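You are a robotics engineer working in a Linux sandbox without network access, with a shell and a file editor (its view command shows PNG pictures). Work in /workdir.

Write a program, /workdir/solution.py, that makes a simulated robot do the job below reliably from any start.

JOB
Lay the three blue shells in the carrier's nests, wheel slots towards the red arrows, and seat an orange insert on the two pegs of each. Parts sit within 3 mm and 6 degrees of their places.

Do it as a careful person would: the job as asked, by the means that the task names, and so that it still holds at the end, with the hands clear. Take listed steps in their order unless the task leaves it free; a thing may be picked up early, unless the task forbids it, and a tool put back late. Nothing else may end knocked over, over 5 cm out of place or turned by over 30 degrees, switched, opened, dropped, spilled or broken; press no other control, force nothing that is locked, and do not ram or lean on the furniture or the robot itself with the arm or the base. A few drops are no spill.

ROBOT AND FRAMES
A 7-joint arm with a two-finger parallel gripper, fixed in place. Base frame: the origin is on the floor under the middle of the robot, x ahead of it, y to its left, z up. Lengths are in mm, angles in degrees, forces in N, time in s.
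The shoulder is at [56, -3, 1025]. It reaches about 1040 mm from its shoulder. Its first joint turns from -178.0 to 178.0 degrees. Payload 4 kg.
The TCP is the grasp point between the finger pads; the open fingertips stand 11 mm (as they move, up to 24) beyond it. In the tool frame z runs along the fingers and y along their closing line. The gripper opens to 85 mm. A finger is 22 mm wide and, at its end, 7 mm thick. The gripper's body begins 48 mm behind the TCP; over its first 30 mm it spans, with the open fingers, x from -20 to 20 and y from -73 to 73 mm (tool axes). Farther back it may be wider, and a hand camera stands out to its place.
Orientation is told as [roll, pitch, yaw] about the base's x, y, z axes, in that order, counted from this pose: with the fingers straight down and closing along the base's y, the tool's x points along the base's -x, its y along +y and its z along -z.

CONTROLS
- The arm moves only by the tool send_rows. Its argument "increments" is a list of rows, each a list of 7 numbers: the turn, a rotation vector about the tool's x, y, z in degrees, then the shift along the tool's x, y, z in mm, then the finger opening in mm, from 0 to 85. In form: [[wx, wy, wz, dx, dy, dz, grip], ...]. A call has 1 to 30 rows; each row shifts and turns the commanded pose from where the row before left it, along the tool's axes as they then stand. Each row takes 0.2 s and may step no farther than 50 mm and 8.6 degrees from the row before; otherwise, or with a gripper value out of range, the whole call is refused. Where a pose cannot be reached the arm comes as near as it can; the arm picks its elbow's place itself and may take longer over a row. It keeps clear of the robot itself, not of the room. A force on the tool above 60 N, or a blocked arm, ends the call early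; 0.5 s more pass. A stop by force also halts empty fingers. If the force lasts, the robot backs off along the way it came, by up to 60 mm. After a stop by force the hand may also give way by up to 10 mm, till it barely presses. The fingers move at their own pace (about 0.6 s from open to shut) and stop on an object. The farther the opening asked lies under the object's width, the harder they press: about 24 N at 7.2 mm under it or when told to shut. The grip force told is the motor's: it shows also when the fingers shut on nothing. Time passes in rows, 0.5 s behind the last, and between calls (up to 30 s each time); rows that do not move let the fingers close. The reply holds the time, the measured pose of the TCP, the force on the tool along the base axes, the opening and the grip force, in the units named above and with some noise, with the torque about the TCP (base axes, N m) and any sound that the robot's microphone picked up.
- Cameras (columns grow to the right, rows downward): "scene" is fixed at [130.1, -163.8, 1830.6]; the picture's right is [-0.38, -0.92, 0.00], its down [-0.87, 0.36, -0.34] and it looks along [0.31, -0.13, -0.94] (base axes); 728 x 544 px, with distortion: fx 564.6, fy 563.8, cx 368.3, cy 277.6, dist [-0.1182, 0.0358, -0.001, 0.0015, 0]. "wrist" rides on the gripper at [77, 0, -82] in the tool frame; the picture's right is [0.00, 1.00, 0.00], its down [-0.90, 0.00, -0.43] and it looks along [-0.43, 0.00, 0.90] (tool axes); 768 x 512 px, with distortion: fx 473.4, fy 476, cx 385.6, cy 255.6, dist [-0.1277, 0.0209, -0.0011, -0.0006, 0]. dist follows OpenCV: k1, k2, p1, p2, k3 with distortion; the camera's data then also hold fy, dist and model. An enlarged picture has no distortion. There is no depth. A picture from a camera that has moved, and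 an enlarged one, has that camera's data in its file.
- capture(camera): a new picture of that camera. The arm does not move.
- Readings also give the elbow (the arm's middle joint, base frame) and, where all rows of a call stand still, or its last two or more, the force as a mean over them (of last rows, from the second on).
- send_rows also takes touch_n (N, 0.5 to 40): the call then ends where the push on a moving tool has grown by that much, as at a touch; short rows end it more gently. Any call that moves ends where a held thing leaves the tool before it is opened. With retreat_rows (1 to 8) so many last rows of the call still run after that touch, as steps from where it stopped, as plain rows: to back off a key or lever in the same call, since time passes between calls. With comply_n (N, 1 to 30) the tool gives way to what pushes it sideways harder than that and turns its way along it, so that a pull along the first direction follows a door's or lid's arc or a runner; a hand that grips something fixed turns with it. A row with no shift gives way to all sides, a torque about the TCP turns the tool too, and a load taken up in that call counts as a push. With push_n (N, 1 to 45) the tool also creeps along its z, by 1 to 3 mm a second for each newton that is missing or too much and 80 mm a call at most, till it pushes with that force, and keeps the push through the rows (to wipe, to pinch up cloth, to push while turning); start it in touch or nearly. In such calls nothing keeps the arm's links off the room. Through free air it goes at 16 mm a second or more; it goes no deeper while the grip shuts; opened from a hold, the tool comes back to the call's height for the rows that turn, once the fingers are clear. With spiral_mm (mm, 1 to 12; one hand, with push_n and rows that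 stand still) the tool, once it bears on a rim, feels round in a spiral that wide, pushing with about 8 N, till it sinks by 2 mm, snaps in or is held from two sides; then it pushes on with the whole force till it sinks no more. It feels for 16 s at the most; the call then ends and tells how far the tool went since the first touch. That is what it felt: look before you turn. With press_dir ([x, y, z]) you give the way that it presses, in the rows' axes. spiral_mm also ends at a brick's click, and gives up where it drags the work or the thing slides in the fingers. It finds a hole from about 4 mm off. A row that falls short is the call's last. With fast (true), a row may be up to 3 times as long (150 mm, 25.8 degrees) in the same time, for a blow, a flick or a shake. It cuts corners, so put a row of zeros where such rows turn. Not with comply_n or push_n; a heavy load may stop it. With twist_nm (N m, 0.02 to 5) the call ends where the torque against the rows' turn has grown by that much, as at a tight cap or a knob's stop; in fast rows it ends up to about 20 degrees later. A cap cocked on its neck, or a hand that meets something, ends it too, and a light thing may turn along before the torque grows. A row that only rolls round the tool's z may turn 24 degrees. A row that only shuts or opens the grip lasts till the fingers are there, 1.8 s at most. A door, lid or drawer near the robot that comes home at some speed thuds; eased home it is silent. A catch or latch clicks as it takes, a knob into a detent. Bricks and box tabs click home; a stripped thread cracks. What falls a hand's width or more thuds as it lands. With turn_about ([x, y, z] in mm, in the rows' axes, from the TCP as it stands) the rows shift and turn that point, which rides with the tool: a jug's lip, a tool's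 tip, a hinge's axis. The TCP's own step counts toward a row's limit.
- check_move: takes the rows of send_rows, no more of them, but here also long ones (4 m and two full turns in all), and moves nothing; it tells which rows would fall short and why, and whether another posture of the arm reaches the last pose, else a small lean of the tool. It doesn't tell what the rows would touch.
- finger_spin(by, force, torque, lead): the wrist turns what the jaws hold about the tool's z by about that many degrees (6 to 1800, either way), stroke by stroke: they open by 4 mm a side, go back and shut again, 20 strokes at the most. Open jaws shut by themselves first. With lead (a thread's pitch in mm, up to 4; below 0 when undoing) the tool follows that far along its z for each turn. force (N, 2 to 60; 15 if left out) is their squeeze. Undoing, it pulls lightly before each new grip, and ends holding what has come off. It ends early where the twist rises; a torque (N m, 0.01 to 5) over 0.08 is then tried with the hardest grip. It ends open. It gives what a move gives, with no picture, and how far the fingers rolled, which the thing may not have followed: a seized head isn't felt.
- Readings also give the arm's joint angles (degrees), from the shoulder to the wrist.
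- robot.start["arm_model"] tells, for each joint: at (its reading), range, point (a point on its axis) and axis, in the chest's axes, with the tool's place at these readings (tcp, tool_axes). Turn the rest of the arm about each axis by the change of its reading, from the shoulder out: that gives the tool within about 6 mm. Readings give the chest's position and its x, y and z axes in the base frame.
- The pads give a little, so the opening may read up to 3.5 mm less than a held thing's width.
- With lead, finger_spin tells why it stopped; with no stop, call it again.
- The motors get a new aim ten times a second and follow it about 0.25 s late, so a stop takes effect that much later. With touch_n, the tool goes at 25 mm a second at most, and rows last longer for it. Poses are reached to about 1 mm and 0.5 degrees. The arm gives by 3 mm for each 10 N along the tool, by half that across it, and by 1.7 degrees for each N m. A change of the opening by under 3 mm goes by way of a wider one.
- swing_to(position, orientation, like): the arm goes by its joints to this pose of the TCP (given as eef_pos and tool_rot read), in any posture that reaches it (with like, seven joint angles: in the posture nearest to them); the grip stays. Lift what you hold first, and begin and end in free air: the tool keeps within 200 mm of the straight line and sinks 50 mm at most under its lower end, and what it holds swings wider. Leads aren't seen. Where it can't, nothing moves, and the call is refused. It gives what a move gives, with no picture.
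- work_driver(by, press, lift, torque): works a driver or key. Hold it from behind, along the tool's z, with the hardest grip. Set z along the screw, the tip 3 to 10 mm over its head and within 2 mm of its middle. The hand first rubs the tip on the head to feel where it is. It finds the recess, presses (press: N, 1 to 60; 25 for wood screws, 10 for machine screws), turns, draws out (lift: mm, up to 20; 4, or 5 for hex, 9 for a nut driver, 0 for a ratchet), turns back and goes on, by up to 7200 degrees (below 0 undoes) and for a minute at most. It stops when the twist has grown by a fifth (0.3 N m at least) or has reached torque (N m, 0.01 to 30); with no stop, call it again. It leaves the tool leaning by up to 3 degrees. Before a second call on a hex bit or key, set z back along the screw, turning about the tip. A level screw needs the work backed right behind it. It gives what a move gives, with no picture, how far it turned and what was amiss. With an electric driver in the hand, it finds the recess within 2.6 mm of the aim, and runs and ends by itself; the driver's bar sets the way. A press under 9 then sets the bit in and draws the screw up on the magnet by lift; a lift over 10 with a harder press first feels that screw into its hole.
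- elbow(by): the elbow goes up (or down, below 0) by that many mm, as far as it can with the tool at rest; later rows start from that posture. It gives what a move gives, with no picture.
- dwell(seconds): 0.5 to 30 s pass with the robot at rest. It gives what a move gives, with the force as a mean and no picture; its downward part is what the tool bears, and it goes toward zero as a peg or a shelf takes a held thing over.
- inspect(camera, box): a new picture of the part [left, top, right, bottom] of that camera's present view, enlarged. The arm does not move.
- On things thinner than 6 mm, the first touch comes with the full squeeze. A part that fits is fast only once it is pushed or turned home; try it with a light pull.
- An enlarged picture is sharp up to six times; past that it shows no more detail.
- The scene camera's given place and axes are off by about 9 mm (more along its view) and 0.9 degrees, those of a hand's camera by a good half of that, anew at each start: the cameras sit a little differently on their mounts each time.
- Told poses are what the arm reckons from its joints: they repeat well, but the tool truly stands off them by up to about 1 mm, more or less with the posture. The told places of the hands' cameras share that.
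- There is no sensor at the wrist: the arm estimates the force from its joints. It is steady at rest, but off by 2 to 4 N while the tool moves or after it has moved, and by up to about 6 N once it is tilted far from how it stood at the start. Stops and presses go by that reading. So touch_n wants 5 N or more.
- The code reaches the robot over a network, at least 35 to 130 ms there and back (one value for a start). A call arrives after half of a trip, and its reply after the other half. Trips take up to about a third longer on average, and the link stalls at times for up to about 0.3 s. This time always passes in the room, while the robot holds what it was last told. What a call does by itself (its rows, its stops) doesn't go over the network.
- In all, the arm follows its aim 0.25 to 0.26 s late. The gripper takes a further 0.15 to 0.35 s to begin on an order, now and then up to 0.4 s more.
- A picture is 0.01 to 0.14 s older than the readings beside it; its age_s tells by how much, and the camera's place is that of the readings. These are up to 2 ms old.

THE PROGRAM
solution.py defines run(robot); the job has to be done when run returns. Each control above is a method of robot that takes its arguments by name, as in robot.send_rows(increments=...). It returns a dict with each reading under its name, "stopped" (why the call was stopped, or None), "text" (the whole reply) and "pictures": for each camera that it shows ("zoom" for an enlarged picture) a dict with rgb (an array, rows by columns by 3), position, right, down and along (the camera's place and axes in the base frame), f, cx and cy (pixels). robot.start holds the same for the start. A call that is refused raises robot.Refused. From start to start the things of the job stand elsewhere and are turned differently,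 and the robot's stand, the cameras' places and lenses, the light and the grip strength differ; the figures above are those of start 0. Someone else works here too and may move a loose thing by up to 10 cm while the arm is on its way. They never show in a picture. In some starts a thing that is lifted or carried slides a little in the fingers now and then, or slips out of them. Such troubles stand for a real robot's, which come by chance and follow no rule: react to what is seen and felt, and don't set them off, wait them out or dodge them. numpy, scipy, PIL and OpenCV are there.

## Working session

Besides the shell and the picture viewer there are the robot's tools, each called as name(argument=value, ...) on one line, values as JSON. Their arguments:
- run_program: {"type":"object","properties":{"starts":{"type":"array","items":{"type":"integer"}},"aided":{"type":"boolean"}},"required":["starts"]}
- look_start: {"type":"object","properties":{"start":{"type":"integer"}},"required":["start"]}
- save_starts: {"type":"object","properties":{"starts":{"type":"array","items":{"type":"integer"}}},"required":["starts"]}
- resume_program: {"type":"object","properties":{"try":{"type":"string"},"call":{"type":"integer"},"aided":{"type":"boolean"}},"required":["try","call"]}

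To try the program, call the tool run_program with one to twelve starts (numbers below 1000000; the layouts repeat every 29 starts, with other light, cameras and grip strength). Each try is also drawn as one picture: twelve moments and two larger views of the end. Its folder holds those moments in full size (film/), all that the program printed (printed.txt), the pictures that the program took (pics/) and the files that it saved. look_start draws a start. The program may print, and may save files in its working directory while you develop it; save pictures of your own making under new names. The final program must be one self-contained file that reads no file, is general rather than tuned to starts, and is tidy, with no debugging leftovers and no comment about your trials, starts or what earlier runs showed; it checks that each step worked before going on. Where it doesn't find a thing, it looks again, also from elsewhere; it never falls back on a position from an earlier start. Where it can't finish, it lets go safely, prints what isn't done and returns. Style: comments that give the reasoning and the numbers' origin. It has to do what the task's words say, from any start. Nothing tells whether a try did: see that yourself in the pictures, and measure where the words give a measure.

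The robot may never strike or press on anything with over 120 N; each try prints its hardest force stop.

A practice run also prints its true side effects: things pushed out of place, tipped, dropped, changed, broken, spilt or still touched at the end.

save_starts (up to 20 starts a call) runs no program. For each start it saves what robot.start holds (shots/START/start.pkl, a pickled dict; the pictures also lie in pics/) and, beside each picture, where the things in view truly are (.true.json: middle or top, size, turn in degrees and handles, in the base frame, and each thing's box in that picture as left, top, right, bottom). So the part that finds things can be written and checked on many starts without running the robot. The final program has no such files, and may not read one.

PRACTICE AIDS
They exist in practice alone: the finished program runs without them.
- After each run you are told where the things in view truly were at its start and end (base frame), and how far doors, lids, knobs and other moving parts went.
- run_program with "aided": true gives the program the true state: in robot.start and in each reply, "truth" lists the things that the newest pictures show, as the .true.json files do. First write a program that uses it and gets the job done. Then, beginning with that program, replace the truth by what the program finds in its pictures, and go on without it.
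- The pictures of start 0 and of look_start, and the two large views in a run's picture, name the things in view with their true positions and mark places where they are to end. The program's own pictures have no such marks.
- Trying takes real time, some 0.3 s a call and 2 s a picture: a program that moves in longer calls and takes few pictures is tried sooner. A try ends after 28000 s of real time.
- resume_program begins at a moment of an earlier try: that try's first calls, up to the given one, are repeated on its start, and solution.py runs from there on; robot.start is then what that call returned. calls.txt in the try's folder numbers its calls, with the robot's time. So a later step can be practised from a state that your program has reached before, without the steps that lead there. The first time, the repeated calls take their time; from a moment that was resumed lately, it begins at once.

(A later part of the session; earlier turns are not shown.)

View /tmp/a.png

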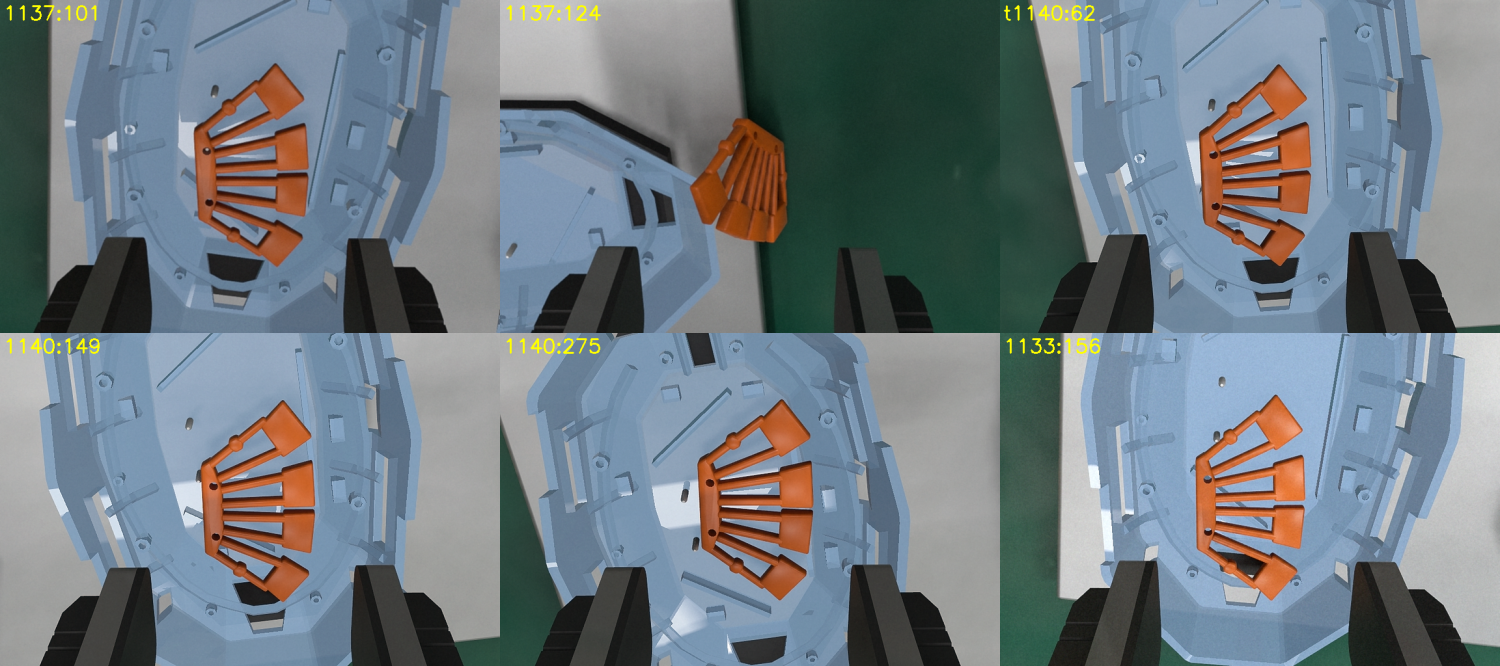

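```bash
cd /workdir; ls; wc -l src/*; cat build.sh; cat src/6_job.py
```

```text
__pycache__
build.sh
dev
pics
runs
shots
solution.py
src
start0
  106 src/1_geometry.py
  212 src/2_vision.py
  118 src/3_models.py
  112 src/4_arm.py
  189 src/5_find.py
  598 src/6_job.py
 1335 total
#!/bin/sh
cd /workdir; cat src/[1-6]*.py > dev/lib.py
if [ "$1" = final ]; then cp dev/lib.py solution.py; else cat dev/lib.py dev/debug.py $1 > solution.py; fi
python3 -m py_compile solution.py
# ------------------------------------------------------------------------------------ the job

CARRY = 88.0        # TCP over the bench: a held shell then passes 17 above those in the nests
UPRIGHT = [hand((0, 0, z), yaw) for z in (25, CARRY + 50) for yaw in range(0, 360, 90)]
SHELL_GRIP = (6.0, 0.0, 31.0)       # at its widest, with the pads 8 down over the rim
# Walls at which a shell can be pinched: a point on the rim, the way the wall faces, its lean.
WALLS = [((-62.4, 0, 21.5), 180, 35), ((62.4, 0, 19.5), 0, 35)] + [
    ((x, side * y, z), side * facing, lean) for side in (-1, 1) for (x, y, z), facing, lean in
    (((-49.8, 23.0, 24.0), 130, 25), ((6.0, 38.7, 28.5), 90, 22), ((52.6, 22.7, 22.5), 46, 25))]
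SPARE = 10.0        # the fingers come down on an insert opened this much wider than it
# Ways to take an insert, as the closing line's direction and its offset to the left. Only the grip by
# the middle of the long sides will do for seating; the others serve to get it out of an awkward place.
SIDES, ENDS, HALVES, SLANTS = (90, 0), (0, -6), [(90, 13), (90, -13)], [(-34, 3.6), (34, 3.6)]
ODD_GRIPS = [(direction, offset) for offset in (0, 8, -8, 16, -16, 23, -23)
             for direction in range(-90, 90, 15) if abs(offset) < 20 or abs(direction) > 45]
FACES = "across its thickness"
LANE, LANE_END = -108.0, 180.0      # x and y of the way round the carrier: it clears the shells by 12
# Where to look for parts, as y in the carrier's frame; one view covers some 300 to each side.
CARRIER_VIEWS, SHELL_VIEWS, INSERT_VIEWS = (0, -150, 150), (-380, -650, 300), (200, -100, 450, -400, 50)
ROUNDS = 45         # six parts take eight to twelve rounds; the rest is for mishaps


class Job:
    def __init__(self, robot):
        self.robot, self.arm = robot, Arm(robot)
        self.mount, self.gains = TOLD_MOUNT, np.ones(3)
        self.carrier, self.card, self.bench = None, None, None
        self.shells = {}        # by nest: the pose of a shell that was seen to lie right in it
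        self.seated = set()     # the nests whose insert was seen to be seated
        self.tried = []         # the places of parts that were gone for, but not got
        self.refuge = None      # while a part is held: a tool pose and an opening to let it go safely

    # ---- looking

    def view(self, reply, camera="wrist"):
        return View(reply["pictures"][camera], self.arm.tool, self.mount, self.gains)

    def look(self):
        return self.view(self.robot.capture(camera="wrist"))

    def zoom(self, points, margin):
        """An enlarged view of these points, with a margin in mm around them. It has its own
        exposure, so that light things are not washed out as they are in the whole picture."""
        whole = self.view(self.robot.start)     # only for its lens and its size
        pixels, size = whole.pixels(points), np.array(whole.rgb.shape[1::-1])
        border = margin * whole.focal[0] / norm(points[0] - whole.camera[:3, 3])
        low = np.clip(pixels.min(0) - border, 0, size - 32)
        high = np.clip(pixels.max(0) + border, low + 32, size)
        box = [int(edge) for edge in (*low, *high)]
        return self.view(self.robot.inspect(camera="wrist", box=box), "zoom")

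    def measure(self, shape, guess, reach):
        """The pose of a part that is within the reach of where it is expected, or None."""
        view = self.zoom(apply(guess, shape.corners), reach + 3)
        found, hits = locate([view], [shape], guess, [5, 5, 5, 8, 8, 5], reach)
        return found if hits > FOUND else None

    def track(self, shape, guess, reach, name):
        """Measure a part that has to be there."""
        found = self.measure(shape, guess, reach)
        if found is None:
            raise Trouble(f"the {name} is not where it was")
        return found

    def vantage(self, target, yaw):
        """A pose that points the fingers at the target, from above shoulder height and from near
        enough to stay clear of the card. The camera is on the far side: that is mid-range for
        the last joint, and the fingers hide nothing but the floor."""
        out = (target - self.arm.shoulder) * [1, 1, 0]
        place = self.arm.shoulder + out * min(1, 440 / norm(out)) + 85 * UP
        return hand(place, yaw + 180, tip_to(place - target))

    def overview(self, y):
        goal = self.vantage(apply(self.carrier, [80, y, 0]), yaw_of(self.carrier))
        self.travel(goal)
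        if self.arm.elbow_aside() > 50:     # each turn of the hand swings it out a little for good
            self.arm.swing(goal)
        return self.look()

    def ground(self, views, points):
        """The height of what lies at these places. What no view shows as mat is taken for the board,
        unless it is the plate or a shell, whose inside drops from the rim to the floor within 20."""
        below = ring(points[:, :2], self.bench)[None]
        height = BOARD * ~np.any([bare_mat(view, below)[0] for view in views], 0)
        height[np.all(2 * abs(apply(inv(self.carrier), points)[:, :2]) < PLATE_SIZE, 1)] = PLATE
        for depth in (within_rim(shell, points) for shell in self.shells.values()):
            height[depth > 0] = PLATE + np.interp(depth[depth > 0], [0, 8, 20], [28, 13, 3])
        return self.bench + height

    def room(self, views, insert, grip):
        """How much deeper than needed both fingers, 22 by 7 and aimed to 1.5, get beside an insert."""
        between, span, slack = between_pads(insert, grip)
        prints = [(side * ((span + SPARE) / 2 + x), y, 0) for side in (-1, 1)
                  for x in (0, 4, 8.5) for y in np.linspace(-12.5, 12.5, 6)]
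        return between[2, 3] + slack + 2.5 - self.ground(views, apply(between, prints)).max()

    def free_spot(self, view, wish, radius, poses=UPRIGHT, vacated=np.inf):
        """The place nearest to the wish where there is bare mat, and from which the tool can take
        these poses well clear of the card. An insert about to be lifted leaves its place vacated."""
        step = 4
        wish = np.array([*wish[:2], self.bench])
        grid = square(wish, 640, step)
        bare = bare_mat(view, grid) | (norm(grid - vacated, axis=2) < INSERT_LENGTH / 2 + 10)
        room = cv2.distanceTransform(np.pad(bare, 1).astype(np.uint8), cv2.DIST_L2, 5)[1:-1, 1:-1]
        for spot in sorted(grid[room * step > radius], key=lambda spot: norm(spot - wish)):
            if all(self.arm.reaches(T) and self.clearance(T) > 20 for T in flat(*spot) @ poses):
                return spot
        raise Trouble("there is no free place on the bench")

    # ---- moving

    def clearance(self, T, opening=OPEN):
        """How far the hand at T stays in front of, beside or above the card."""
        x, y, z = apply(inv(self.card) @ T, hand_corners(opening)).T
        return np.max([(CARD_SLOPE * z - x) / np.hypot(1, CARD_SLOPE), abs(y) - CARD_HALF_WIDTH,
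                       z - CARD_HEIGHT], 0).min()

    def lifted(self, T):
        return at_height(T, max(T[2, 3], self.bench + CARRY))

    def travel(self, goal):
        """Up to carrying height, across, and down to the goal. Where the straight way across comes
        near the card, it goes round at 130 before it, where the hand can turn freely."""
        step = 40 if self.refuge is None else 25
        if self.arm.tool[2, 3] < self.bench + CARRY - 3:
            self.arm.move(self.lifted(self.arm.tool), 15)
        over = self.lifted(goal)
        if min(self.clearance(T, self.arm.opening) for T in self.arm.line(over)) < 12:
            for end in (self.arm.tool, over):
                back = max(0, (inv(self.card) @ end)[0, 3] + 130)
                self.arm.move(pose(end[:3, :3], end[:3, 3] - back * self.card[:3, 0]), step)
        self.arm.move(over, step)
        if goal[2, 3] < over[2, 3] - 3:
            self.arm.move(goal, 15)

    def way_round(self, part, grip, opening, yaw=0, target=None):
        """Of the two ways round to take a part, the one that keeps the hand off the card and the
        last joint farthest from its stops, also at the target. Gives the tool's pose on the part."""
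        def cost(on_part):
            poses = [T @ on_part for T in (part, target) if T is not None]
            return max(abs(self.arm.twist(T)) - 100 * min(0, self.clearance(T, opening) - 5) for T in poses)
        return min((hand(grip, yaw + turn) for turn in (0, 180)), key=cost)

    def misses(self, place):
        return sum(norm(place[:2] - other[:2]) < 15 for other in self.tried)

    def go_for(self, part):
        """Note a try at a part; gives how many have failed there, so that this one can differ."""
        self.tried.append(part[:3, 3])
        return self.misses(part[:3, 3]) - 1

    def hover(self, goal, back, opening):
        """Go to where the fingers point at their goal on a part, from so far back."""
        if self.clearance(goal, opening) < -3:      # the model of the hand is 3 or more too full
            raise Trouble("the card is in the hand's way")
        self.arm.grip(opening)
        self.travel(goal @ flat(0, 0, -back))

    def take(self, goal, free, widths, slack=0.0):
        """Go to the goal, the last stretch by feel, and shut the fingers. They have the part as
        planned if they got there, but for the slack, and then stand between the two widths."""
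        arm, opening = self.arm, self.arm.fingers
        arm.move(goal @ flat(0, 0, -free), 10, within=1)
        if arm.feel(goal, 2.5) > 2.8 + slack:
            arm.grip(opening - 4)       # they may be wedged in a shell, and would lift it
            raise Trouble("the fingers did not get down to the part")
        if not widths[0] < arm.grip(0) < widths[1]:
            arm.grip(opening)
            raise Trouble("the fingers did not close on the part as they should")
        self.tried = [place for place in self.tried if norm(place[:2] - self.tried[-1][:2]) >= 15]
        self.refuge = arm.tool, opening

    def release(self, opening):
        self.arm.grip(opening)
        self.refuge = None

    def put_down(self, carry, goal, opening):
        """Carry the held part to the goal, lower it till it touches, and let it go. It may hang
        askew, so the last 25 are felt."""
        carry(raised(goal, 25))
        self.arm.feel(raised(goal, -3), 2.5)
        self.release(opening)
        self.arm.move(self.arm.tool @ flat(0, 0, -40), 10)

    def recover(self):
        """After a mishap: put down what is still held, and rise. What fell, or the fingers, may
        have shifted the finished work, so that is then looked over."""
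        arm, held = self.arm, self.refuge is not None
        if held:
            place, opening = self.refuge
            if arm.grip(0) > 1:
                self.put_down(self.travel, place, opening)
            self.release(opening)
        if self.bench is not None:
            among = arm.tool[2, 3] < self.bench + CARRY - 10 and self.on_carrier(arm.tool[:3, 3], 40)
            arm.move(self.lifted(arm.tool @ flat(0, 0, -20)), 15)
            for y in list(self.shells) if held or among else ():
                self.check(y)

    # ---- the carrier

    def find_carrier(self):
        arm = self.arm
        # Straight up is safe from any start. The swing then gives the elbow-up posture, high enough
        # to stay over the card even where it sinks by its 50.
        arm.move(at_height(arm.tool, arm.shoulder[2] + 125))
        heading = bearing(arm.wrist(arm.tool))
        ahead = flat(*arm.shoulder, heading)
        arm.swing(ahead @ hand([400, 0, 125], 180))
        for turn in (0, 35, 70, 35, 0, -35, -70):       # a view is some 70 degrees wide
            target = apply(ahead @ flat(0, 0, 0, turn), [580, 0, -260])
            arm.move(self.vantage(target, heading + turn))
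            carrier = spot_carrier(self.look())
            if carrier is not None:
                break
        else:
            raise Trouble("the carrier was not found")
        # One tilted view from above and three upright ones from different sides fix the camera.
        arm.move(self.vantage(apply(carrier, [80, 0, 0]), yaw_of(carrier)))
        views = [self.look()]
        for x, y, z, yaw in ((-30, -40, 170, 90), (-20, 0, 200, 180), (-30, 40, 170, 270)):
            arm.move(carrier @ hand([x, y, z], yaw))
            views.append(self.look())
        self.mount, carrier = calibrate(views, carrier)
        views[0].camera = views[0].tool @ self.mount
        behind = carrier @ flat(95, 0, -PLATE)      # the card stands just behind the plate's edge
        self.card, _ = locate(views[:1], [CARD], behind, [20, 40, 0, 0, 0, 5], 45)
        self.gains = white_balance(views, carrier)
        self.carrier, self.bench = carrier, carrier[2, 3] - PLATE

    def nest(self, y):
        return self.carrier @ flat(0, y, 0)

    def on_carrier(self, place, margin):
        """Whether a place is within the margin of the ground that the three laid shells cover."""
        x, y, _ = apply(inv(self.carrier), place)
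        return abs(x) < SHELL_LENGTH / 2 + margin and abs(y) < NESTS[2] + SHELL_WIDTH / 2 + margin

    def check(self, y):
        """Look closely at a nest, and note whether its shell lies right and its insert is seated."""
        self.seated.discard(y)
        self.shells.pop(y, None)
        self.travel(self.nest(y) @ hand([-25, 0, CARRY - PLATE], 180))
        shell = self.measure(SHELL, self.nest(y), 4)
        if shell is not None and near(shell, self.nest(y), 2, 3):       # the job allows 3 and 6
            self.shells[y] = shell
            seat = shell @ flat(0, 0, SHELL_FLOOR)
            insert = self.measure(INSERT, seat, 3)
            if insert is not None and near(insert, seat, 1.8, 3):       # on top of a peg it is 4 too high
                self.seated.add(y)

    # ---- shells

    def loose_shell(self, view, whole, choose=lambda place: True):
        """The loose shell in the view that is easiest to get and the rough poses of the others, or
        None. It must be wholly in the camera's whole picture, to be measured."""
        guesses = spot_shells(view, self.card, self.shells.values())
        for guess in sorted(guesses, key=lambda T: gap(T, self.carrier)[0] + 200 * self.misses(T[:3, 3])):
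            corners = apply(guess, SHELL.corners)
            pixels = whole.pixels(corners)
            if choose(guess[:3, 3]) and np.all((pixels > 0) & (pixels < whole.rgb.shape[1::-1])):
                shell = fit_shell(self.zoom(corners, 20), guess)
                if shell is not None:
                    return shell, [other for other in guesses if other is not guess]
< truncated lines 286-349 >
...8 of the wall
        on_shell = max((hand(place, facing + turn, tip_to(back)) for turn in (-90, 90)),
                       key=lambda T: min(self.clearance(shell @ T), 40) - abs(arm.twist(shell @ T)) / 10)
        # Within 620 of the shoulder both the leaning and the upright hand are well within reach.
        spot = self.free_spot(view, arm.shoulder - home * min(1, 620 / norm(home)), SHELL_LENGTH / 2 + 15)
        self.hover(shell @ on_shell, 50, OPEN)              # open wide, the fingers hide less of it
        shell = self.track(SHELL, shell, 8, "shell")
        arm.grip(20)
        self.take(shell @ on_shell, 15, (0.8, 7))
        self.put_down(self.travel, flat(*spot, yaw_of(shell)) @ on_shell, 16)

    # ---- inserts

    def insert_round(self):
        """Find a loose insert, the nearest first, and take it on by one step."""
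        def effort(patch):
            return norm(patch[0] - self.arm.shoulder) + 100 * self.misses(patch[0])

        def loose(place):
            return all(norm(place - self.shells[y][:3, 3]) > INSERT_WIDTH for y in self.seated)

        empty = set(NESTS) - self.seated
        for y in INSERT_VIEWS:
            view = self.overview(y)
            patches = sorted(orange_patches(view, self.card, self.bench + 15), key=effort)
            empty = {nest for nest in empty
                     if all(within_rim(self.shells[nest], place) < 0 for place, _ in patches)}
            for place, radius in patches:
                # From the edge of the view, too little of its surroundings would be seen.
                if loose(place) and abs(apply(inv(self.carrier), place)[1] - y) < 250:
                    first = self.zoom(square(place, radius, 2 * radius).reshape(-1, 3), 12)
                    insert = fit_insert([first], place, radius)
                    if insert is not None and loose(insert[:3, 3]):
                        return self.handle_insert(face_up(insert), first, view, empty)
        raise Trouble("no loose insert was found")

    def handle_insert(self, insert, first, overview, empty):
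        """Look at an insert from close by. Seat it in an empty shell if it can be taken for that as
        it lies; if not, lay it on the open mat, by a grip that has room and has not failed on it yet."""
        misses = self.go_for(insert)
        y = min(empty or NESTS, key=lambda y: gap(insert, self.nest(y)))
        spot = self.free_spot(overview, insert[:3, 3], INSERT_LENGTH / 2 + 22)
        # Fingertips that do not reach its underside ride over it. Any deeper than 2, and they would
        # meet the shell's floor before the pegs are well in the holes.
        grip, opening = (0, 0, fingertips(INSERT_WIDTH) - 2), INSERT_WIDTH + SPARE
        on_insert = self.way_round(levelled(insert), grip, opening, target=self.shells[y])
        above = raised(levelled(insert) @ on_insert, 45)
        self.arm.grip(opening)
        # Next to the card, look from higher up: it leans back by 1 for each 3 of height.
        self.travel(raised(above, max(0, 3 * (5 - self.clearance(above, opening)))))
        found = self.find_insert(insert, first)
        insert = face_up(found)
        grips, views = grips_for(insert), (overview, self.look())
        grips = [grip for grip in grips if grip == FACES or self.room(views, insert, grip) > 0]
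        choice = [*grips[:5], None][misses % (len(grips[:5]) + 1)]
        if choice is None:
            self.drag(insert, views)
        elif face_down(found):
            self.turn_over(insert, choice)
        elif choice == FACES:
            self.lay_over(insert, spot)
        elif choice != SIDES or tilt(insert) > 8 or not empty:
            self.lay_flat(insert, choice, flat(*spot, yaw_of(insert)))
        else:
            self.take(insert @ on_insert, 12, (INSERT_WIDTH - 3.5, INSERT_WIDTH + 2))
            self.refuge = flat(*spot, yaw_of(insert)) @ on_insert, opening
            self.seat(inv(insert) @ self.arm.tool, y)

    def find_insert(self, guess, *earlier):
        """The pose of an insert that lies within 15 of the guess, whichever way up."""
        insert = fit_insert([*earlier, self.zoom(apply(guess, INSERT.corners), 15)], guess[:3, 3], 15)
        if insert is None:
            raise Trouble("the insert is not where it was")
        return insert

    def lay_flat(self, insert, grip, target):
        """Take an insert with an upright hand, as low as it goes, and lay it at a pose on the mat."""
        between, span, slack = between_pads(insert, grip)
        shift = target @ inv(levelled(insert))
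        opening, tips = span + SPARE, fingertips(span)
        goal = between @ self.way_round(between, (0, 0, tips - 1), opening, 90, shift @ between)
        self.hover(goal, 45, opening)
        if self.measure(INSERT, insert, 3) is None:
            raise Trouble("the insert is not where it was")
        self.take(goal, 25, (1, INSERT_LENGTH + 2), slack)      # however it settles between the pads
        self.put_down(self.bring_insert, at_height(shift @ goal, self.bench + tips), opening)

    def drag(self, insert, views):
        """Press the shut fingertips on an insert that cannot be taken, and draw it to more room."""
        arm, start = self.arm, levelled(insert)
        moves = [start @ flat(*shift, 0, turn) @ inv(start)
                 for shift in circle(0, 0, 12, 8) for turn in (0, -15, 15)]
        move = max(moves, key=lambda T: max(self.room(views, T @ insert, grip)
                                            for grip in (SIDES, ENDS, *SLANTS)))
        pressing = start @ self.way_round(start, (0, 0, fingertips(0)), 0)
        self.hover(pressing, 30, 0)
        arm.feel(pressing, 2.5)
        arm.go(move @ arm.tool, 1.5, push_n=7)
        self.recover()

    def lay_over(self, insert, spot):
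        """Pinch the upper half of an insert that stands on an edge, and put it on the mat tipped by
        25 degrees, so that it sinks on to its underside. The hand leans along the bench, off the
        card and to the robot's side."""
        across, opening = flat(*apply(insert, [0, 0, 2.5]), bearing(insert[:3, 2])), 5 + SPARE
        outward = np.copysign(90, (spot - self.arm.shoulder) @ self.carrier[:3, 1])
        tipped = flat(*spot, yaw_of(self.carrier) + outward) @ nudge([0, 0, INSERT_WIDTH / 2, 0, -25, 0])
        on_insert = self.way_round(across, (0, 0, fingertips(0)), opening, 90, tipped)
        self.hover(across @ on_insert, 30, opening)
        self.take(across @ on_insert, 20, (1, 7))
        self.put_down(self.travel, tipped @ on_insert, opening)

    def turn_over(self, insert, grip):
        """Turn a face-down insert over, on the wide part of the mat. The hand takes it tipped 35
        degrees one way and stands it on its end tipped 75 the other way, which leaves camera and
        wrist some 15 above the mat. It then leans 20 past the upright, and sinks on to its other face."""
        arm, opening = self.arm, INSERT_WIDTH + SPARE
        on_insert = hand((0, 0, fingertips(INSERT_WIDTH)), 180)
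        # Tipped, the finger's corner is 6.3 lower than the middle of its end; aim 1 deeper. The hand
        # first leans along the bench, off the card, and then out over the bench's front edge.
        tipped = [flat(0, 0, z, yaw) @ nudge([0, 0, 0, 0, lean, 0]) @ on_insert
                  for z, yaw, lean in ((5.3, 0, 35), (INSERT_LENGTH / 2, -60, -75))]
        # The camera needs 145 of bare mat, so the insert lies 45 off the middle of a circle of 100.
        aside = flat(0, 0, 0, yaw_of(self.carrier) + 90) @ flat(-45, 0, 0)
        view, wish = self.overview(SHELL_VIEWS[0]), apply(self.carrier, [-40, -290, 0])
        place = flat(*self.free_spot(view, wish, 100, aside @ tipped, insert[:3, 3])) @ aside
        self.lay_flat(insert, grip, place)
        self.hover(place @ on_insert, 45, opening)
        insert = self.find_insert(place)
        if not face_down(insert):
            return
        self.go_for(insert)
        middle = flat(*insert[:2, 3], self.bench, yaw_of(face_up(insert)))
        taking, standing = min((middle, middle @ HALF_TURN), key=lambda T: gap(T, place)[1]) @ tipped
        arm.move(raised(taking, 25), 15)
        self.take(taking, 10, (INSERT_WIDTH - 3.5, INSERT_WIDTH + 2))
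        for way in (raised(taking, 40), raised(standing, 20), standing):
            arm.move(way, 10)
        self.release(OPEN)

    def bring_insert(self, goal):
        """Carry the held insert to the goal. From beside the carrier it goes low, and round the
        front rather than across: should it slip, it lands on the mat and not among the shells."""
        arm = self.arm
        if self.on_carrier(arm.tool[:3, 3], INSERT_LENGTH / 2):
            return self.travel(goal)
        low = self.bench + PLATE + 22 + fingertips(INSERT_WIDTH)    # 10 over an insert on its stand
        way = [at_height(T, low) for T in (arm.tool, goal)]
        if any(self.on_carrier(T[:3, 3], INSERT_LENGTH / 2) for T in arm.line(goal)):
            lane = [raised(T, 0) for T in way]
            for T in lane:
                _, y, z = apply(inv(self.carrier), T[:3, 3])
                T[:3, 3] = apply(self.carrier, [LANE, np.clip(y, -LANE_END, LANE_END), z])
            way[1:] = [*lane, at_height(lane[1], max(low, goal[2, 3]))]
        for T in (*way, goal):
            arm.move(T, 20)

    def seat(self, on_insert, y):
        """Put the held insert's holes over the pegs, and slide it down them. The pegs stand 5.4 above
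        the floor, so it is measured at 11 over its seat, aimed at 7.5 and felt down from there."""
        arm, shell = self.arm, self.shells[y]
        # With the insert 36 up and 25 to the side away from the camera, that sees the pegs past it.
        self.bring_insert(shell @ flat(0, 0, 36) @ on_insert @ flat(-25, 0, 0))
        view = self.zoom(apply(shell, PEGS.corners), 12)
        pegs, hits = locate([view], [PEGS], shell, [1, 1, 0, 0, 0, 0.1], 2)
        shell = pegs if hits > 0.8 else self.track(SHELL, shell, 4, "shell")     # a glint may hide them
        held, pushed = self.held_insert(inv(on_insert), 8), False
        for attempt in range(3):
            arm.move(raised(seating(shell, held), 11), 10, within=1)
            held = self.held_insert(held, 3)
            arm.move(raised(seating(shell, held), 7.5), 2, within=0.3)
            arm.feel(seating(shell, held), 1)
            for push in (None, {"spiral_mm": 2} if attempt else {}):
                if push is not None:        # a steady push slides it off the pegs' round tips
                    arm.send([[0] * 6] * 4, push_n=10, **push)
                    pushed = True
                held = self.held_insert(held, 3)
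                holes = apply(inv(shell) @ arm.tool @ held, ring(PEG_PLACES, 0))
                over, aside = holes[:, 2].max() - PEG_TOP, abs(holes[:, :2] - PEG_PLACES).max()
                # If it is held high or off its middle, the fingers meet the shell before it is on the
                # pegs. It is then let go just over them, once it is true to well within a peg's radius.
                if over < -1.5 and aside < 1.2 or pushed and over < 1.5 and aside < 0.45:
                    self.release(INSERT_WIDTH + 5)      # any wider, and the fingers meet the walls
                    return self.check(y)
        raise Trouble("the insert did not go onto the pegs")

    def held_insert(self, guess, reach):
        """The held insert's pose in the tool's frame. It is searched for if it has slid."""
        expected = self.arm.tool @ guess
        insert = self.measure(INSERT, expected, reach)
        if insert is None:
            insert = face_up(self.find_insert(expected))
        if not near(insert, expected, 15, 20):
            raise Trouble("the insert is hardly held any more")
        return inv(self.arm.tool) @ insert

    # ---- all together

    def round(self):
        """One step of the job; gives True once all of it is done and has been checked again."""
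        if self.carrier is None:
            self.find_carrier()
        elif self.refuge is not None:
            self.recover()
        elif len(self.shells) < len(NESTS):
            self.shell_round()
        elif len(self.seated) < len(NESTS):
            self.insert_round()
        else:
            for y in NESTS:
                self.check(y)
            self.travel(self.vantage(self.carrier[:3, 3], yaw_of(self.carrier)))        # well clear
            return len(self.seated) == len(NESTS)
        return False

    def attempt(self, step):
        try:
            return step()
        except (Trouble, self.robot.Refused) as trouble:
            print(f"Setback: {trouble}")
            if step != self.recover:
                self.attempt(self.recover)
            return False


def shells_overlap(one, other):
    rims = [apply(shell, SHELL_RIM)[:, :2].astype(np.float32) for shell in (one, other)]
    return cv2.intersectConvexConvex(*rims)[0] > 0


def grips_for(insert):
    """The ways to take an insert, likeliest first. What it leans on is under its higher part."""
    if tilt(insert) > STANDING:
        return [FACES, ENDS, *SLANTS]
    lengthwise, crosswise = np.degrees(np.arcsin(insert[2, :2]))
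    lower, higher = sorted(HALVES, key=lambda grip: -grip[1] * lengthwise)
    if abs(lengthwise) > 8:
        return [lower, ENDS, *SLANTS, *ODD_GRIPS]
    if abs(crosswise) > 8:
        return [ENDS, *SLANTS, *ODD_GRIPS]
    return [SIDES, ENDS, lower, higher, *SLANTS, *ODD_GRIPS]


def between_pads(insert, grip):
    """What of an insert comes between the pads of an upright hand: a level frame in its middle and at
    its lowest, x along the closing line; its span; and how much higher the pads first meet it."""
    line = levelled(insert @ flat(0, 0, 0, grip[0]) @ flat(0, grip[1], 0))
    edge = apply(inv(line) @ insert, INSERT_EDGE)
    x, _, z = edge[abs(edge[:, 1]) < 11].T
    between = line @ flat((x.min() + x.max()) / 2, 0, z.min())
    return between, np.ptp(x), min(z[x.argmin()], z[x.argmax()]) - z.min()


def seating(shell, held):
    """The tool's pose that has the held insert's holes round the foot of the pegs. The finger on
    the keys' side comes down on a rib 3 high, so the hand leans by 4 degrees to let the other one,
    and the holes with it, go deeper."""
    roll = np.degrees(np.arcsin(-held[2, 1])) - 4
    hinge = flat(0, PEG_PLACES[0][1], 0)
    return shell @ flat(0, 0, SHELL_FLOOR) @ hinge @ nudge([0, 0, 0, roll, 0, 0]) @ inv(hinge) @ inv(held)


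def run(robot):
    job = Job(robot)
    done = any(job.attempt(job.round) for _ in range(ROUNDS))
    job.attempt(job.recover)
    if done:
        print("Done: three shells lie in the nests, each with an insert seated on its pegs.")
    else:
        print(f"Not done: {len(NESTS) - len(job.shells)} of the shells are not known to lie in a nest, "
              f"and {len(NESTS) - len(job.seated)} of the inserts are not known to be seated.")
```

```bash
cd /workdir; cat src/3_models.py src/4_arm.py
```

```text
# ------------------------------------------------------------------------------------ the parts
# The dimensions below are those of the parts themselves, measured in enlarged pictures from all
# sides. Each part has its origin in the middle of its underside, and z up.

def mirrored(half, axis=1):
    other = np.array(half, float)[::-1]
    other[:, axis] *= -1
    return np.vstack([half, other])


def ring(corners, z):
    return np.c_[np.array(corners, float), np.broadcast_to(z, len(corners))]


def prism(corners, bottom, top):
    return np.vstack([ring(corners, bottom), ring(corners, top)])


def circle(x, y, radius, sides=12):
    angles = np.arange(sides) * 2 * np.pi / sides
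    return np.c_[x + radius * np.cos(angles), y + radius * np.sin(angles)]


# The carrier: origin on top of the plate in the middle nest, x towards the arrows.
PLATE, PLATE_SIZE = 12.0, (144, 304)    # its thickness, and its size along x and y
NESTS = (-100.0, 0.0, 100.0)            # the nests' y
ARROW = np.array([59.4, -35.0, 0.0])    # the middle of a nest's arrow, from that nest
NEST_OUTSIDE = mirrored([(-51.9, 13.3), (-30.3, 27.8), (5.1, 30.6), (35.2, 27.6), (53.6, 13.5)])
NEST_TOP = mirrored([(-49.5, 11.5), (-28.5, 25.1), (5.0, 27.6), (33.5, 25.0), (51.3, 11.5)])
NEST_FLOOR = mirrored([(-37.5, 9.6), (-24.2, 18.8), (4.2, 20.9), (27.5, 18.9), (37.9, 9.6)])
RINGS = Shape(dark, 3, [prism(NEST_OUTSIDE + [0, y], 0, 5.5) for y in NESTS],
              [[ring(NEST_FLOOR + [0, y], 0), ring(NEST_TOP + [0, y], 5.5)] for y in NESTS])

# The instruction card, an A3 sheet that leans back behind the carrier: origin in the middle of
# its foot, x away from the robot. It is the one tall thing near the work.
CARD_HALF_WIDTH, CARD_HEIGHT, CARD_SLOPE = 210.0, 283.0, 0.319
CARD = Shape(lambda rgb: rgb[..., 0] / 255, 4,
             [np.array([(CARD_SLOPE * z, y, z) for y, z in
                        mirrored([(CARD_HALF_WIDTH, 0), (CARD_HALF_WIDTH, CARD_HEIGHT)], 0)])])

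# The shell, open side up: x towards the wheel slot.
SHELL_RIM = ring(mirrored([(-63.6, 13.0), (-37.8, 34.9), (6.0, 39.8), (43.7, 33.8), (63.6, 12.9)]),
                 [21.2, 26.1, 28.2, 25.2, 19.2, 19.2, 25.2, 28.2, 26.1, 21.2])
SHELL_WIDTH, SHELL_LENGTH = 79.6, 127.2
SHELL_FLOOR = 2.0


def within_rim(shell, points):
    """How far inside a shell's rim points are, seen from above."""
    return depth_in(apply(shell, SHELL_RIM[::-1])[:, :2], np.reshape(points, (-1, 3))[:, :2])


def shell_shape():
    base = ring(mirrored([(-38.0, 9.5), (-24.5, 18.6), (4.0, 20.6), (28.0, 18.9), (38.0, 9.5)]), 0)
    bilge = ring(mirrored([(-55.5, 12.6), (-32.9, 29.8), (5.1, 32.7), (37.1, 29.4), (55.7, 14.1)]), 10.5)
    # The rim has two notches a side, 2.6 deep: the body ends there, and the rest stands on it.
    notch = SHELL_RIM + (bilge - SHELL_RIM) * 2.6 / (SHELL_RIM[:, 2:] - 10.5)

    def crest(side, start, end):
        wall = np.array([edge[side] + (edge[(side + 1) % 10] - edge[side]) * part
                         for edge in (notch, SHELL_RIM) for part in (start, end)])
        return np.vstack([wall, wall * [0.96, 0.95, 1]])

    half = [crest(0, 0, 1), crest(1, 0, 0.09), crest(1, 0.53, 1), crest(2, 0, 0.43),
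            crest(2, 0.9, 1), crest(3, 0, 1)]
    return Shape(shell_tone, 2, [np.vstack([base, bilge, notch]), crest(4, 0, 1), crest(9, 0, 1), *half,
                                 *(part * [1, -1, 1] for part in half)])


SHELL = shell_shape()
# The narrow wheel slot and the wide window at the tail tell the two ends apart.
OPENINGS = Shape(shell_tone, 1, [], [[ring(mirrored([(38.5, 2.4), (56.0, 2.4)]), [2, 11, 11, 2])],
                                     [ring(mirrored([(-54.0, 5.0), (-39.0, 7.3)]), [11, 2, 2, 11])]])
PEG_PLACES = ((-7.0, 11.0), (7.0, 11.0))
PEG_TOP = 7.4
PEGS = Shape(warm, 0.3, [np.vstack([ring(circle(x, y, radius), z) for radius, z in
                                    ((0.75, 2.5), (0.75, 6.7), (0.65, 7.05), (0.4, 7.3), (0.1, PEG_TOP))])
                         for x, y in PEG_PLACES])

# The insert: four keys on thin arms, fanning out from a spine at +y that has the two holes.
# Seated, it lies on the shell's floor, with the same middle and the same axes.
INSERT_WIDTH, INSERT_LENGTH = 27.8, 55.3


def insert_shape():
    def arm(start, end):
        side = np.array([end[1] - start[1], start[0] - end[0]]) / norm(np.subtract(end, start))
        section = mirrored([(0.45, 0.83), (0.81, 1.26), (1.0, 2.88), (0.86, 3.56)], 0)
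        return np.array([[*(point + across * side), z] for point in (start, end) for across, z in section])

    half = [prism([(0.94, -13.82), (12.43, -13.02), (10.35, -5.67), (0.87, -5.84)], 0.3, 3.5),
            prism([(18.91, -12.72), (27.64, -5.94), (21.9, -0.44), (14.08, -5.99)], 0.3, 3.5),
            prism(circle(17.39, 5.32, 1.81, 8), 0.86, 3.5),
            arm((1.68, 9.5), (2.36, -6.5)), arm((5.57, 9.5), (8.85, -6.5)),
            arm((8.41, 10), (15.61, -5.3)), arm((11.87, 12), (22.97, -1.5))]
    spine = prism(mirrored([(11.75, 13.94), (13.66, 11.56), (8.53, 9.85), (4.06, 8.99)], 0), 0.3, 3.45)
    solids = [spine, *half, *(part * [-1, 1, 1] for part in half)]
    for x, y, z in (solid.T for solid in solids):       # it stands 1 high, and thins towards its edges
        z[:] = 1 + z * (1 - 0.4 * (x / 28) ** 2 - 0.08 * (y / 14) ** 2 + 0.09 * y / 14)
    # Its edges fall by 0.08 or more; those of a scorch mark, of much the same colour, by 0.015.
    return Shape(orange, 0.7, solids, least=0.06, sharp=0.03, spread=1)


INSERT = insert_shape()
INSERT_CORNERS = mirrored([(18.9, -12.7), (27.6, -5.9), (18.7, 6.6), (11.8, 13.9)], 0)
INSERT_EDGE = ring(np.linspace(INSERT_CORNERS, np.roll(INSERT_CORNERS, -1, 0), 20).reshape(-1, 2), 0)
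BOARD = 8.0         # the thickness of the board on which the inserts come
OVER = nudge([0, 0, 4.5, 0, 180, 0])    # turns it end over end, so that it fills the same outline
STANDING = 75.0     # tilted by more, it may stay on its edge: that is 3.5 thick and 14 from its middle

# The ends of the open fingers, in the tool's frame: 22 wide, 7 thick, with bevelled corners.
# They are grey, so they are told from white by brightness and from the mat by its green.
FINGERS = Shape(lambda rgb: (2 * rgb[..., 0] - 3 * rgb[..., 1]) / 255, 1,
                [np.array([(x, side * y, z) for y in (42.4, 49.0)
                           for x, z in mirrored([(10.9, -14), (10.9, 8.3), (7.9, 11.3)], 0)])
                 for side in (-1, 1)])


# ------------------------------------------------------------------------------------ the arm

OPEN = 85.0
WRIST = 309.5       # from the wrist's centre to the TCP, by the arm's model
STRETCH = 715.0     # shoulder to wrist is 735 with the elbow straight; keep 20 in hand


def fingertips(opening):
    """How far the fingertips stand beyond the TCP: they swing on an arc as they shut."""
    return np.interp(opening, [0, 10, 20, 30, 40, 55, 70, 85],
                     [23.8, 24.4, 24.3, 23.6, 22.5, 20.0, 16.4, 11.0])


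def hand_corners(opening):
    """The outermost points of fingers, knuckles, camera and wrist, in the tool's frame."""
    knuckle = np.interp(opening, [0, 38, OPEN], [63, 63, 73])
    boxes = [(-11, 11, opening / 2 + 7, [fingertips(opening)]), (-20, 20, knuckle, [-48, -78]),
             (60, 95, 22, [-65, -100]), (-46, 80, 46, np.linspace(-150, -WRIST - 50, 6))]
    return np.array([(x, y, z) for back, front, half, heights in boxes
                     for x in (back, front) for y in (-half, half) for z in heights])


class Arm:
    """Moves along straight lines. Each move is reckoned from the measured pose, so that errors
    do not add up and a stop needs no bookkeeping."""

    def __init__(self, robot):
        self.robot, self.fingers = robot, OPEN
        self.note(robot.start)
        self.shoulder = np.array([*robot.start["arm_model"]["point"][0][:2],
                                  robot.start["chest position"][2]])

    def note(self, reply):
        axes = Rotation.from_euler("xyz", reply["tool_rot"], degrees=True).as_matrix() @ DOWN
        self.reply, self.tool, self.opening = reply, pose(axes, reply["eef_pos"]), reply["opening"]

    def wrist(self, T):
        """Where the wrist is, from the shoulder, with the tool at T."""
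        return apply(T, [0, 0, -WRIST]) - self.shoulder

    def reaches(self, T):
        return 280 < norm(self.wrist(T)) < STRETCH      # the elbow folds no farther than to 245

    def twist(self, T):
        """The last joint's angle for this pose with the elbow up. It stops at 175 either way."""
        return wrap(yaw_and_lean(T[:3, :3] @ DOWN)[0] - bearing(self.wrist(T)) - 180)

    def line(self, goal, step=40):
        """Poses from here to the goal, turning the way round that the last joint allows."""
        (yaw, lean), (end_yaw, end_lean) = (yaw_and_lean(T[:3, :3] @ DOWN) for T in (self.tool, goal))
        joint = self.reply["joint angles"][6]
        turn = wrap(end_yaw - yaw)
        twist = (joint + wrap(self.twist(self.tool) - joint) + turn
                 - wrap(bearing(self.wrist(goal)) - bearing(self.wrist(self.tool))))
        if abs(twist) > 190:            # the elbow can swing out to make up for some 15 degrees
            turn -= 360 * np.sign(twist)
        shift = goal[:3, 3] - self.tool[:3, 3]
        # At more than 7 degrees a row the last joint lags, and the elbow is swung out to help.
        count = int(max(norm(shift) / step, (abs(turn) + norm(end_lean - lean)) / 7)) + 1
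        return [hand(self.tool[:3, 3] + t * shift, yaw + t * turn, lean + t * (end_lean - lean))
                for t in np.linspace(0, 1, count + 1)]

    def send(self, steps, **feel):
        """Send rows (turn and shift); gives the reason if they were stopped."""
        for first in range(0, len(steps), 30):
            rows = [[*map(float, step), float(self.fingers)] for step in steps[first:first + 30]]
            self.note(self.robot.send_rows(increments=rows, **feel))
            if self.reply["stopped"]:
                return self.reply["stopped"]
        return None

    def go(self, goal, step, **feel):
        way = self.line(goal, step)
        moves = [inv(a) @ b for a, b in zip(way, way[1:])]
        steps = [[*Rotation.from_matrix(D[:3, :3]).as_rotvec(degrees=True), *D[:3, 3]] for D in moves]
        return self.send(steps + [[0] * 6], **feel)     # the still row lets the arm catch up

    def move(self, goal, step=40, within=2.0):
        """Go through free air to the goal, and correct up to twice till it is within so many mm."""
        for _ in range(3):
            stopped = self.go(goal, step)
            if stopped:
                raise Trouble(f"the arm was stopped: {stopped}")
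            if near(self.tool, goal, within, 1):
                break
        if not near(self.tool, goal, 4, 3):
            raise Trouble("the arm did not reach its goal")

    def swing(self, goal):
        """Go to the goal by the joints, into the posture that has the elbow up."""
        angles = Rotation.from_matrix(goal[:3, :3] @ DOWN).as_euler("xyz", degrees=True)
        like = [float(bearing(self.wrist(goal))), 10, 0, 85, 0, 75, float(self.twist(goal))]
        reply = self.robot.swing_to(position=goal[:3, 3].tolist(), orientation=angles.tolist(), like=like)
        self.note(reply)

    def elbow_aside(self):
        """How far the elbow is from the upright plane through shoulder and wrist."""
        plane = flat(*self.shoulder, bearing(self.wrist(self.tool)))
        return abs(apply(inv(plane), self.reply["elbow"])[1])

    def feel(self, goal, step=5):
        """Go slowly towards the goal till something is touched; gives how much of the way is left.
        6 N is just above what the force estimate drifts by while the arm moves."""
        self.go(goal, step, touch_n=6)
        return gap(self.tool, goal)[0]

    def grip(self, opening):
        self.fingers = opening
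        self.send([[0] * 6])
        return self.opening
```

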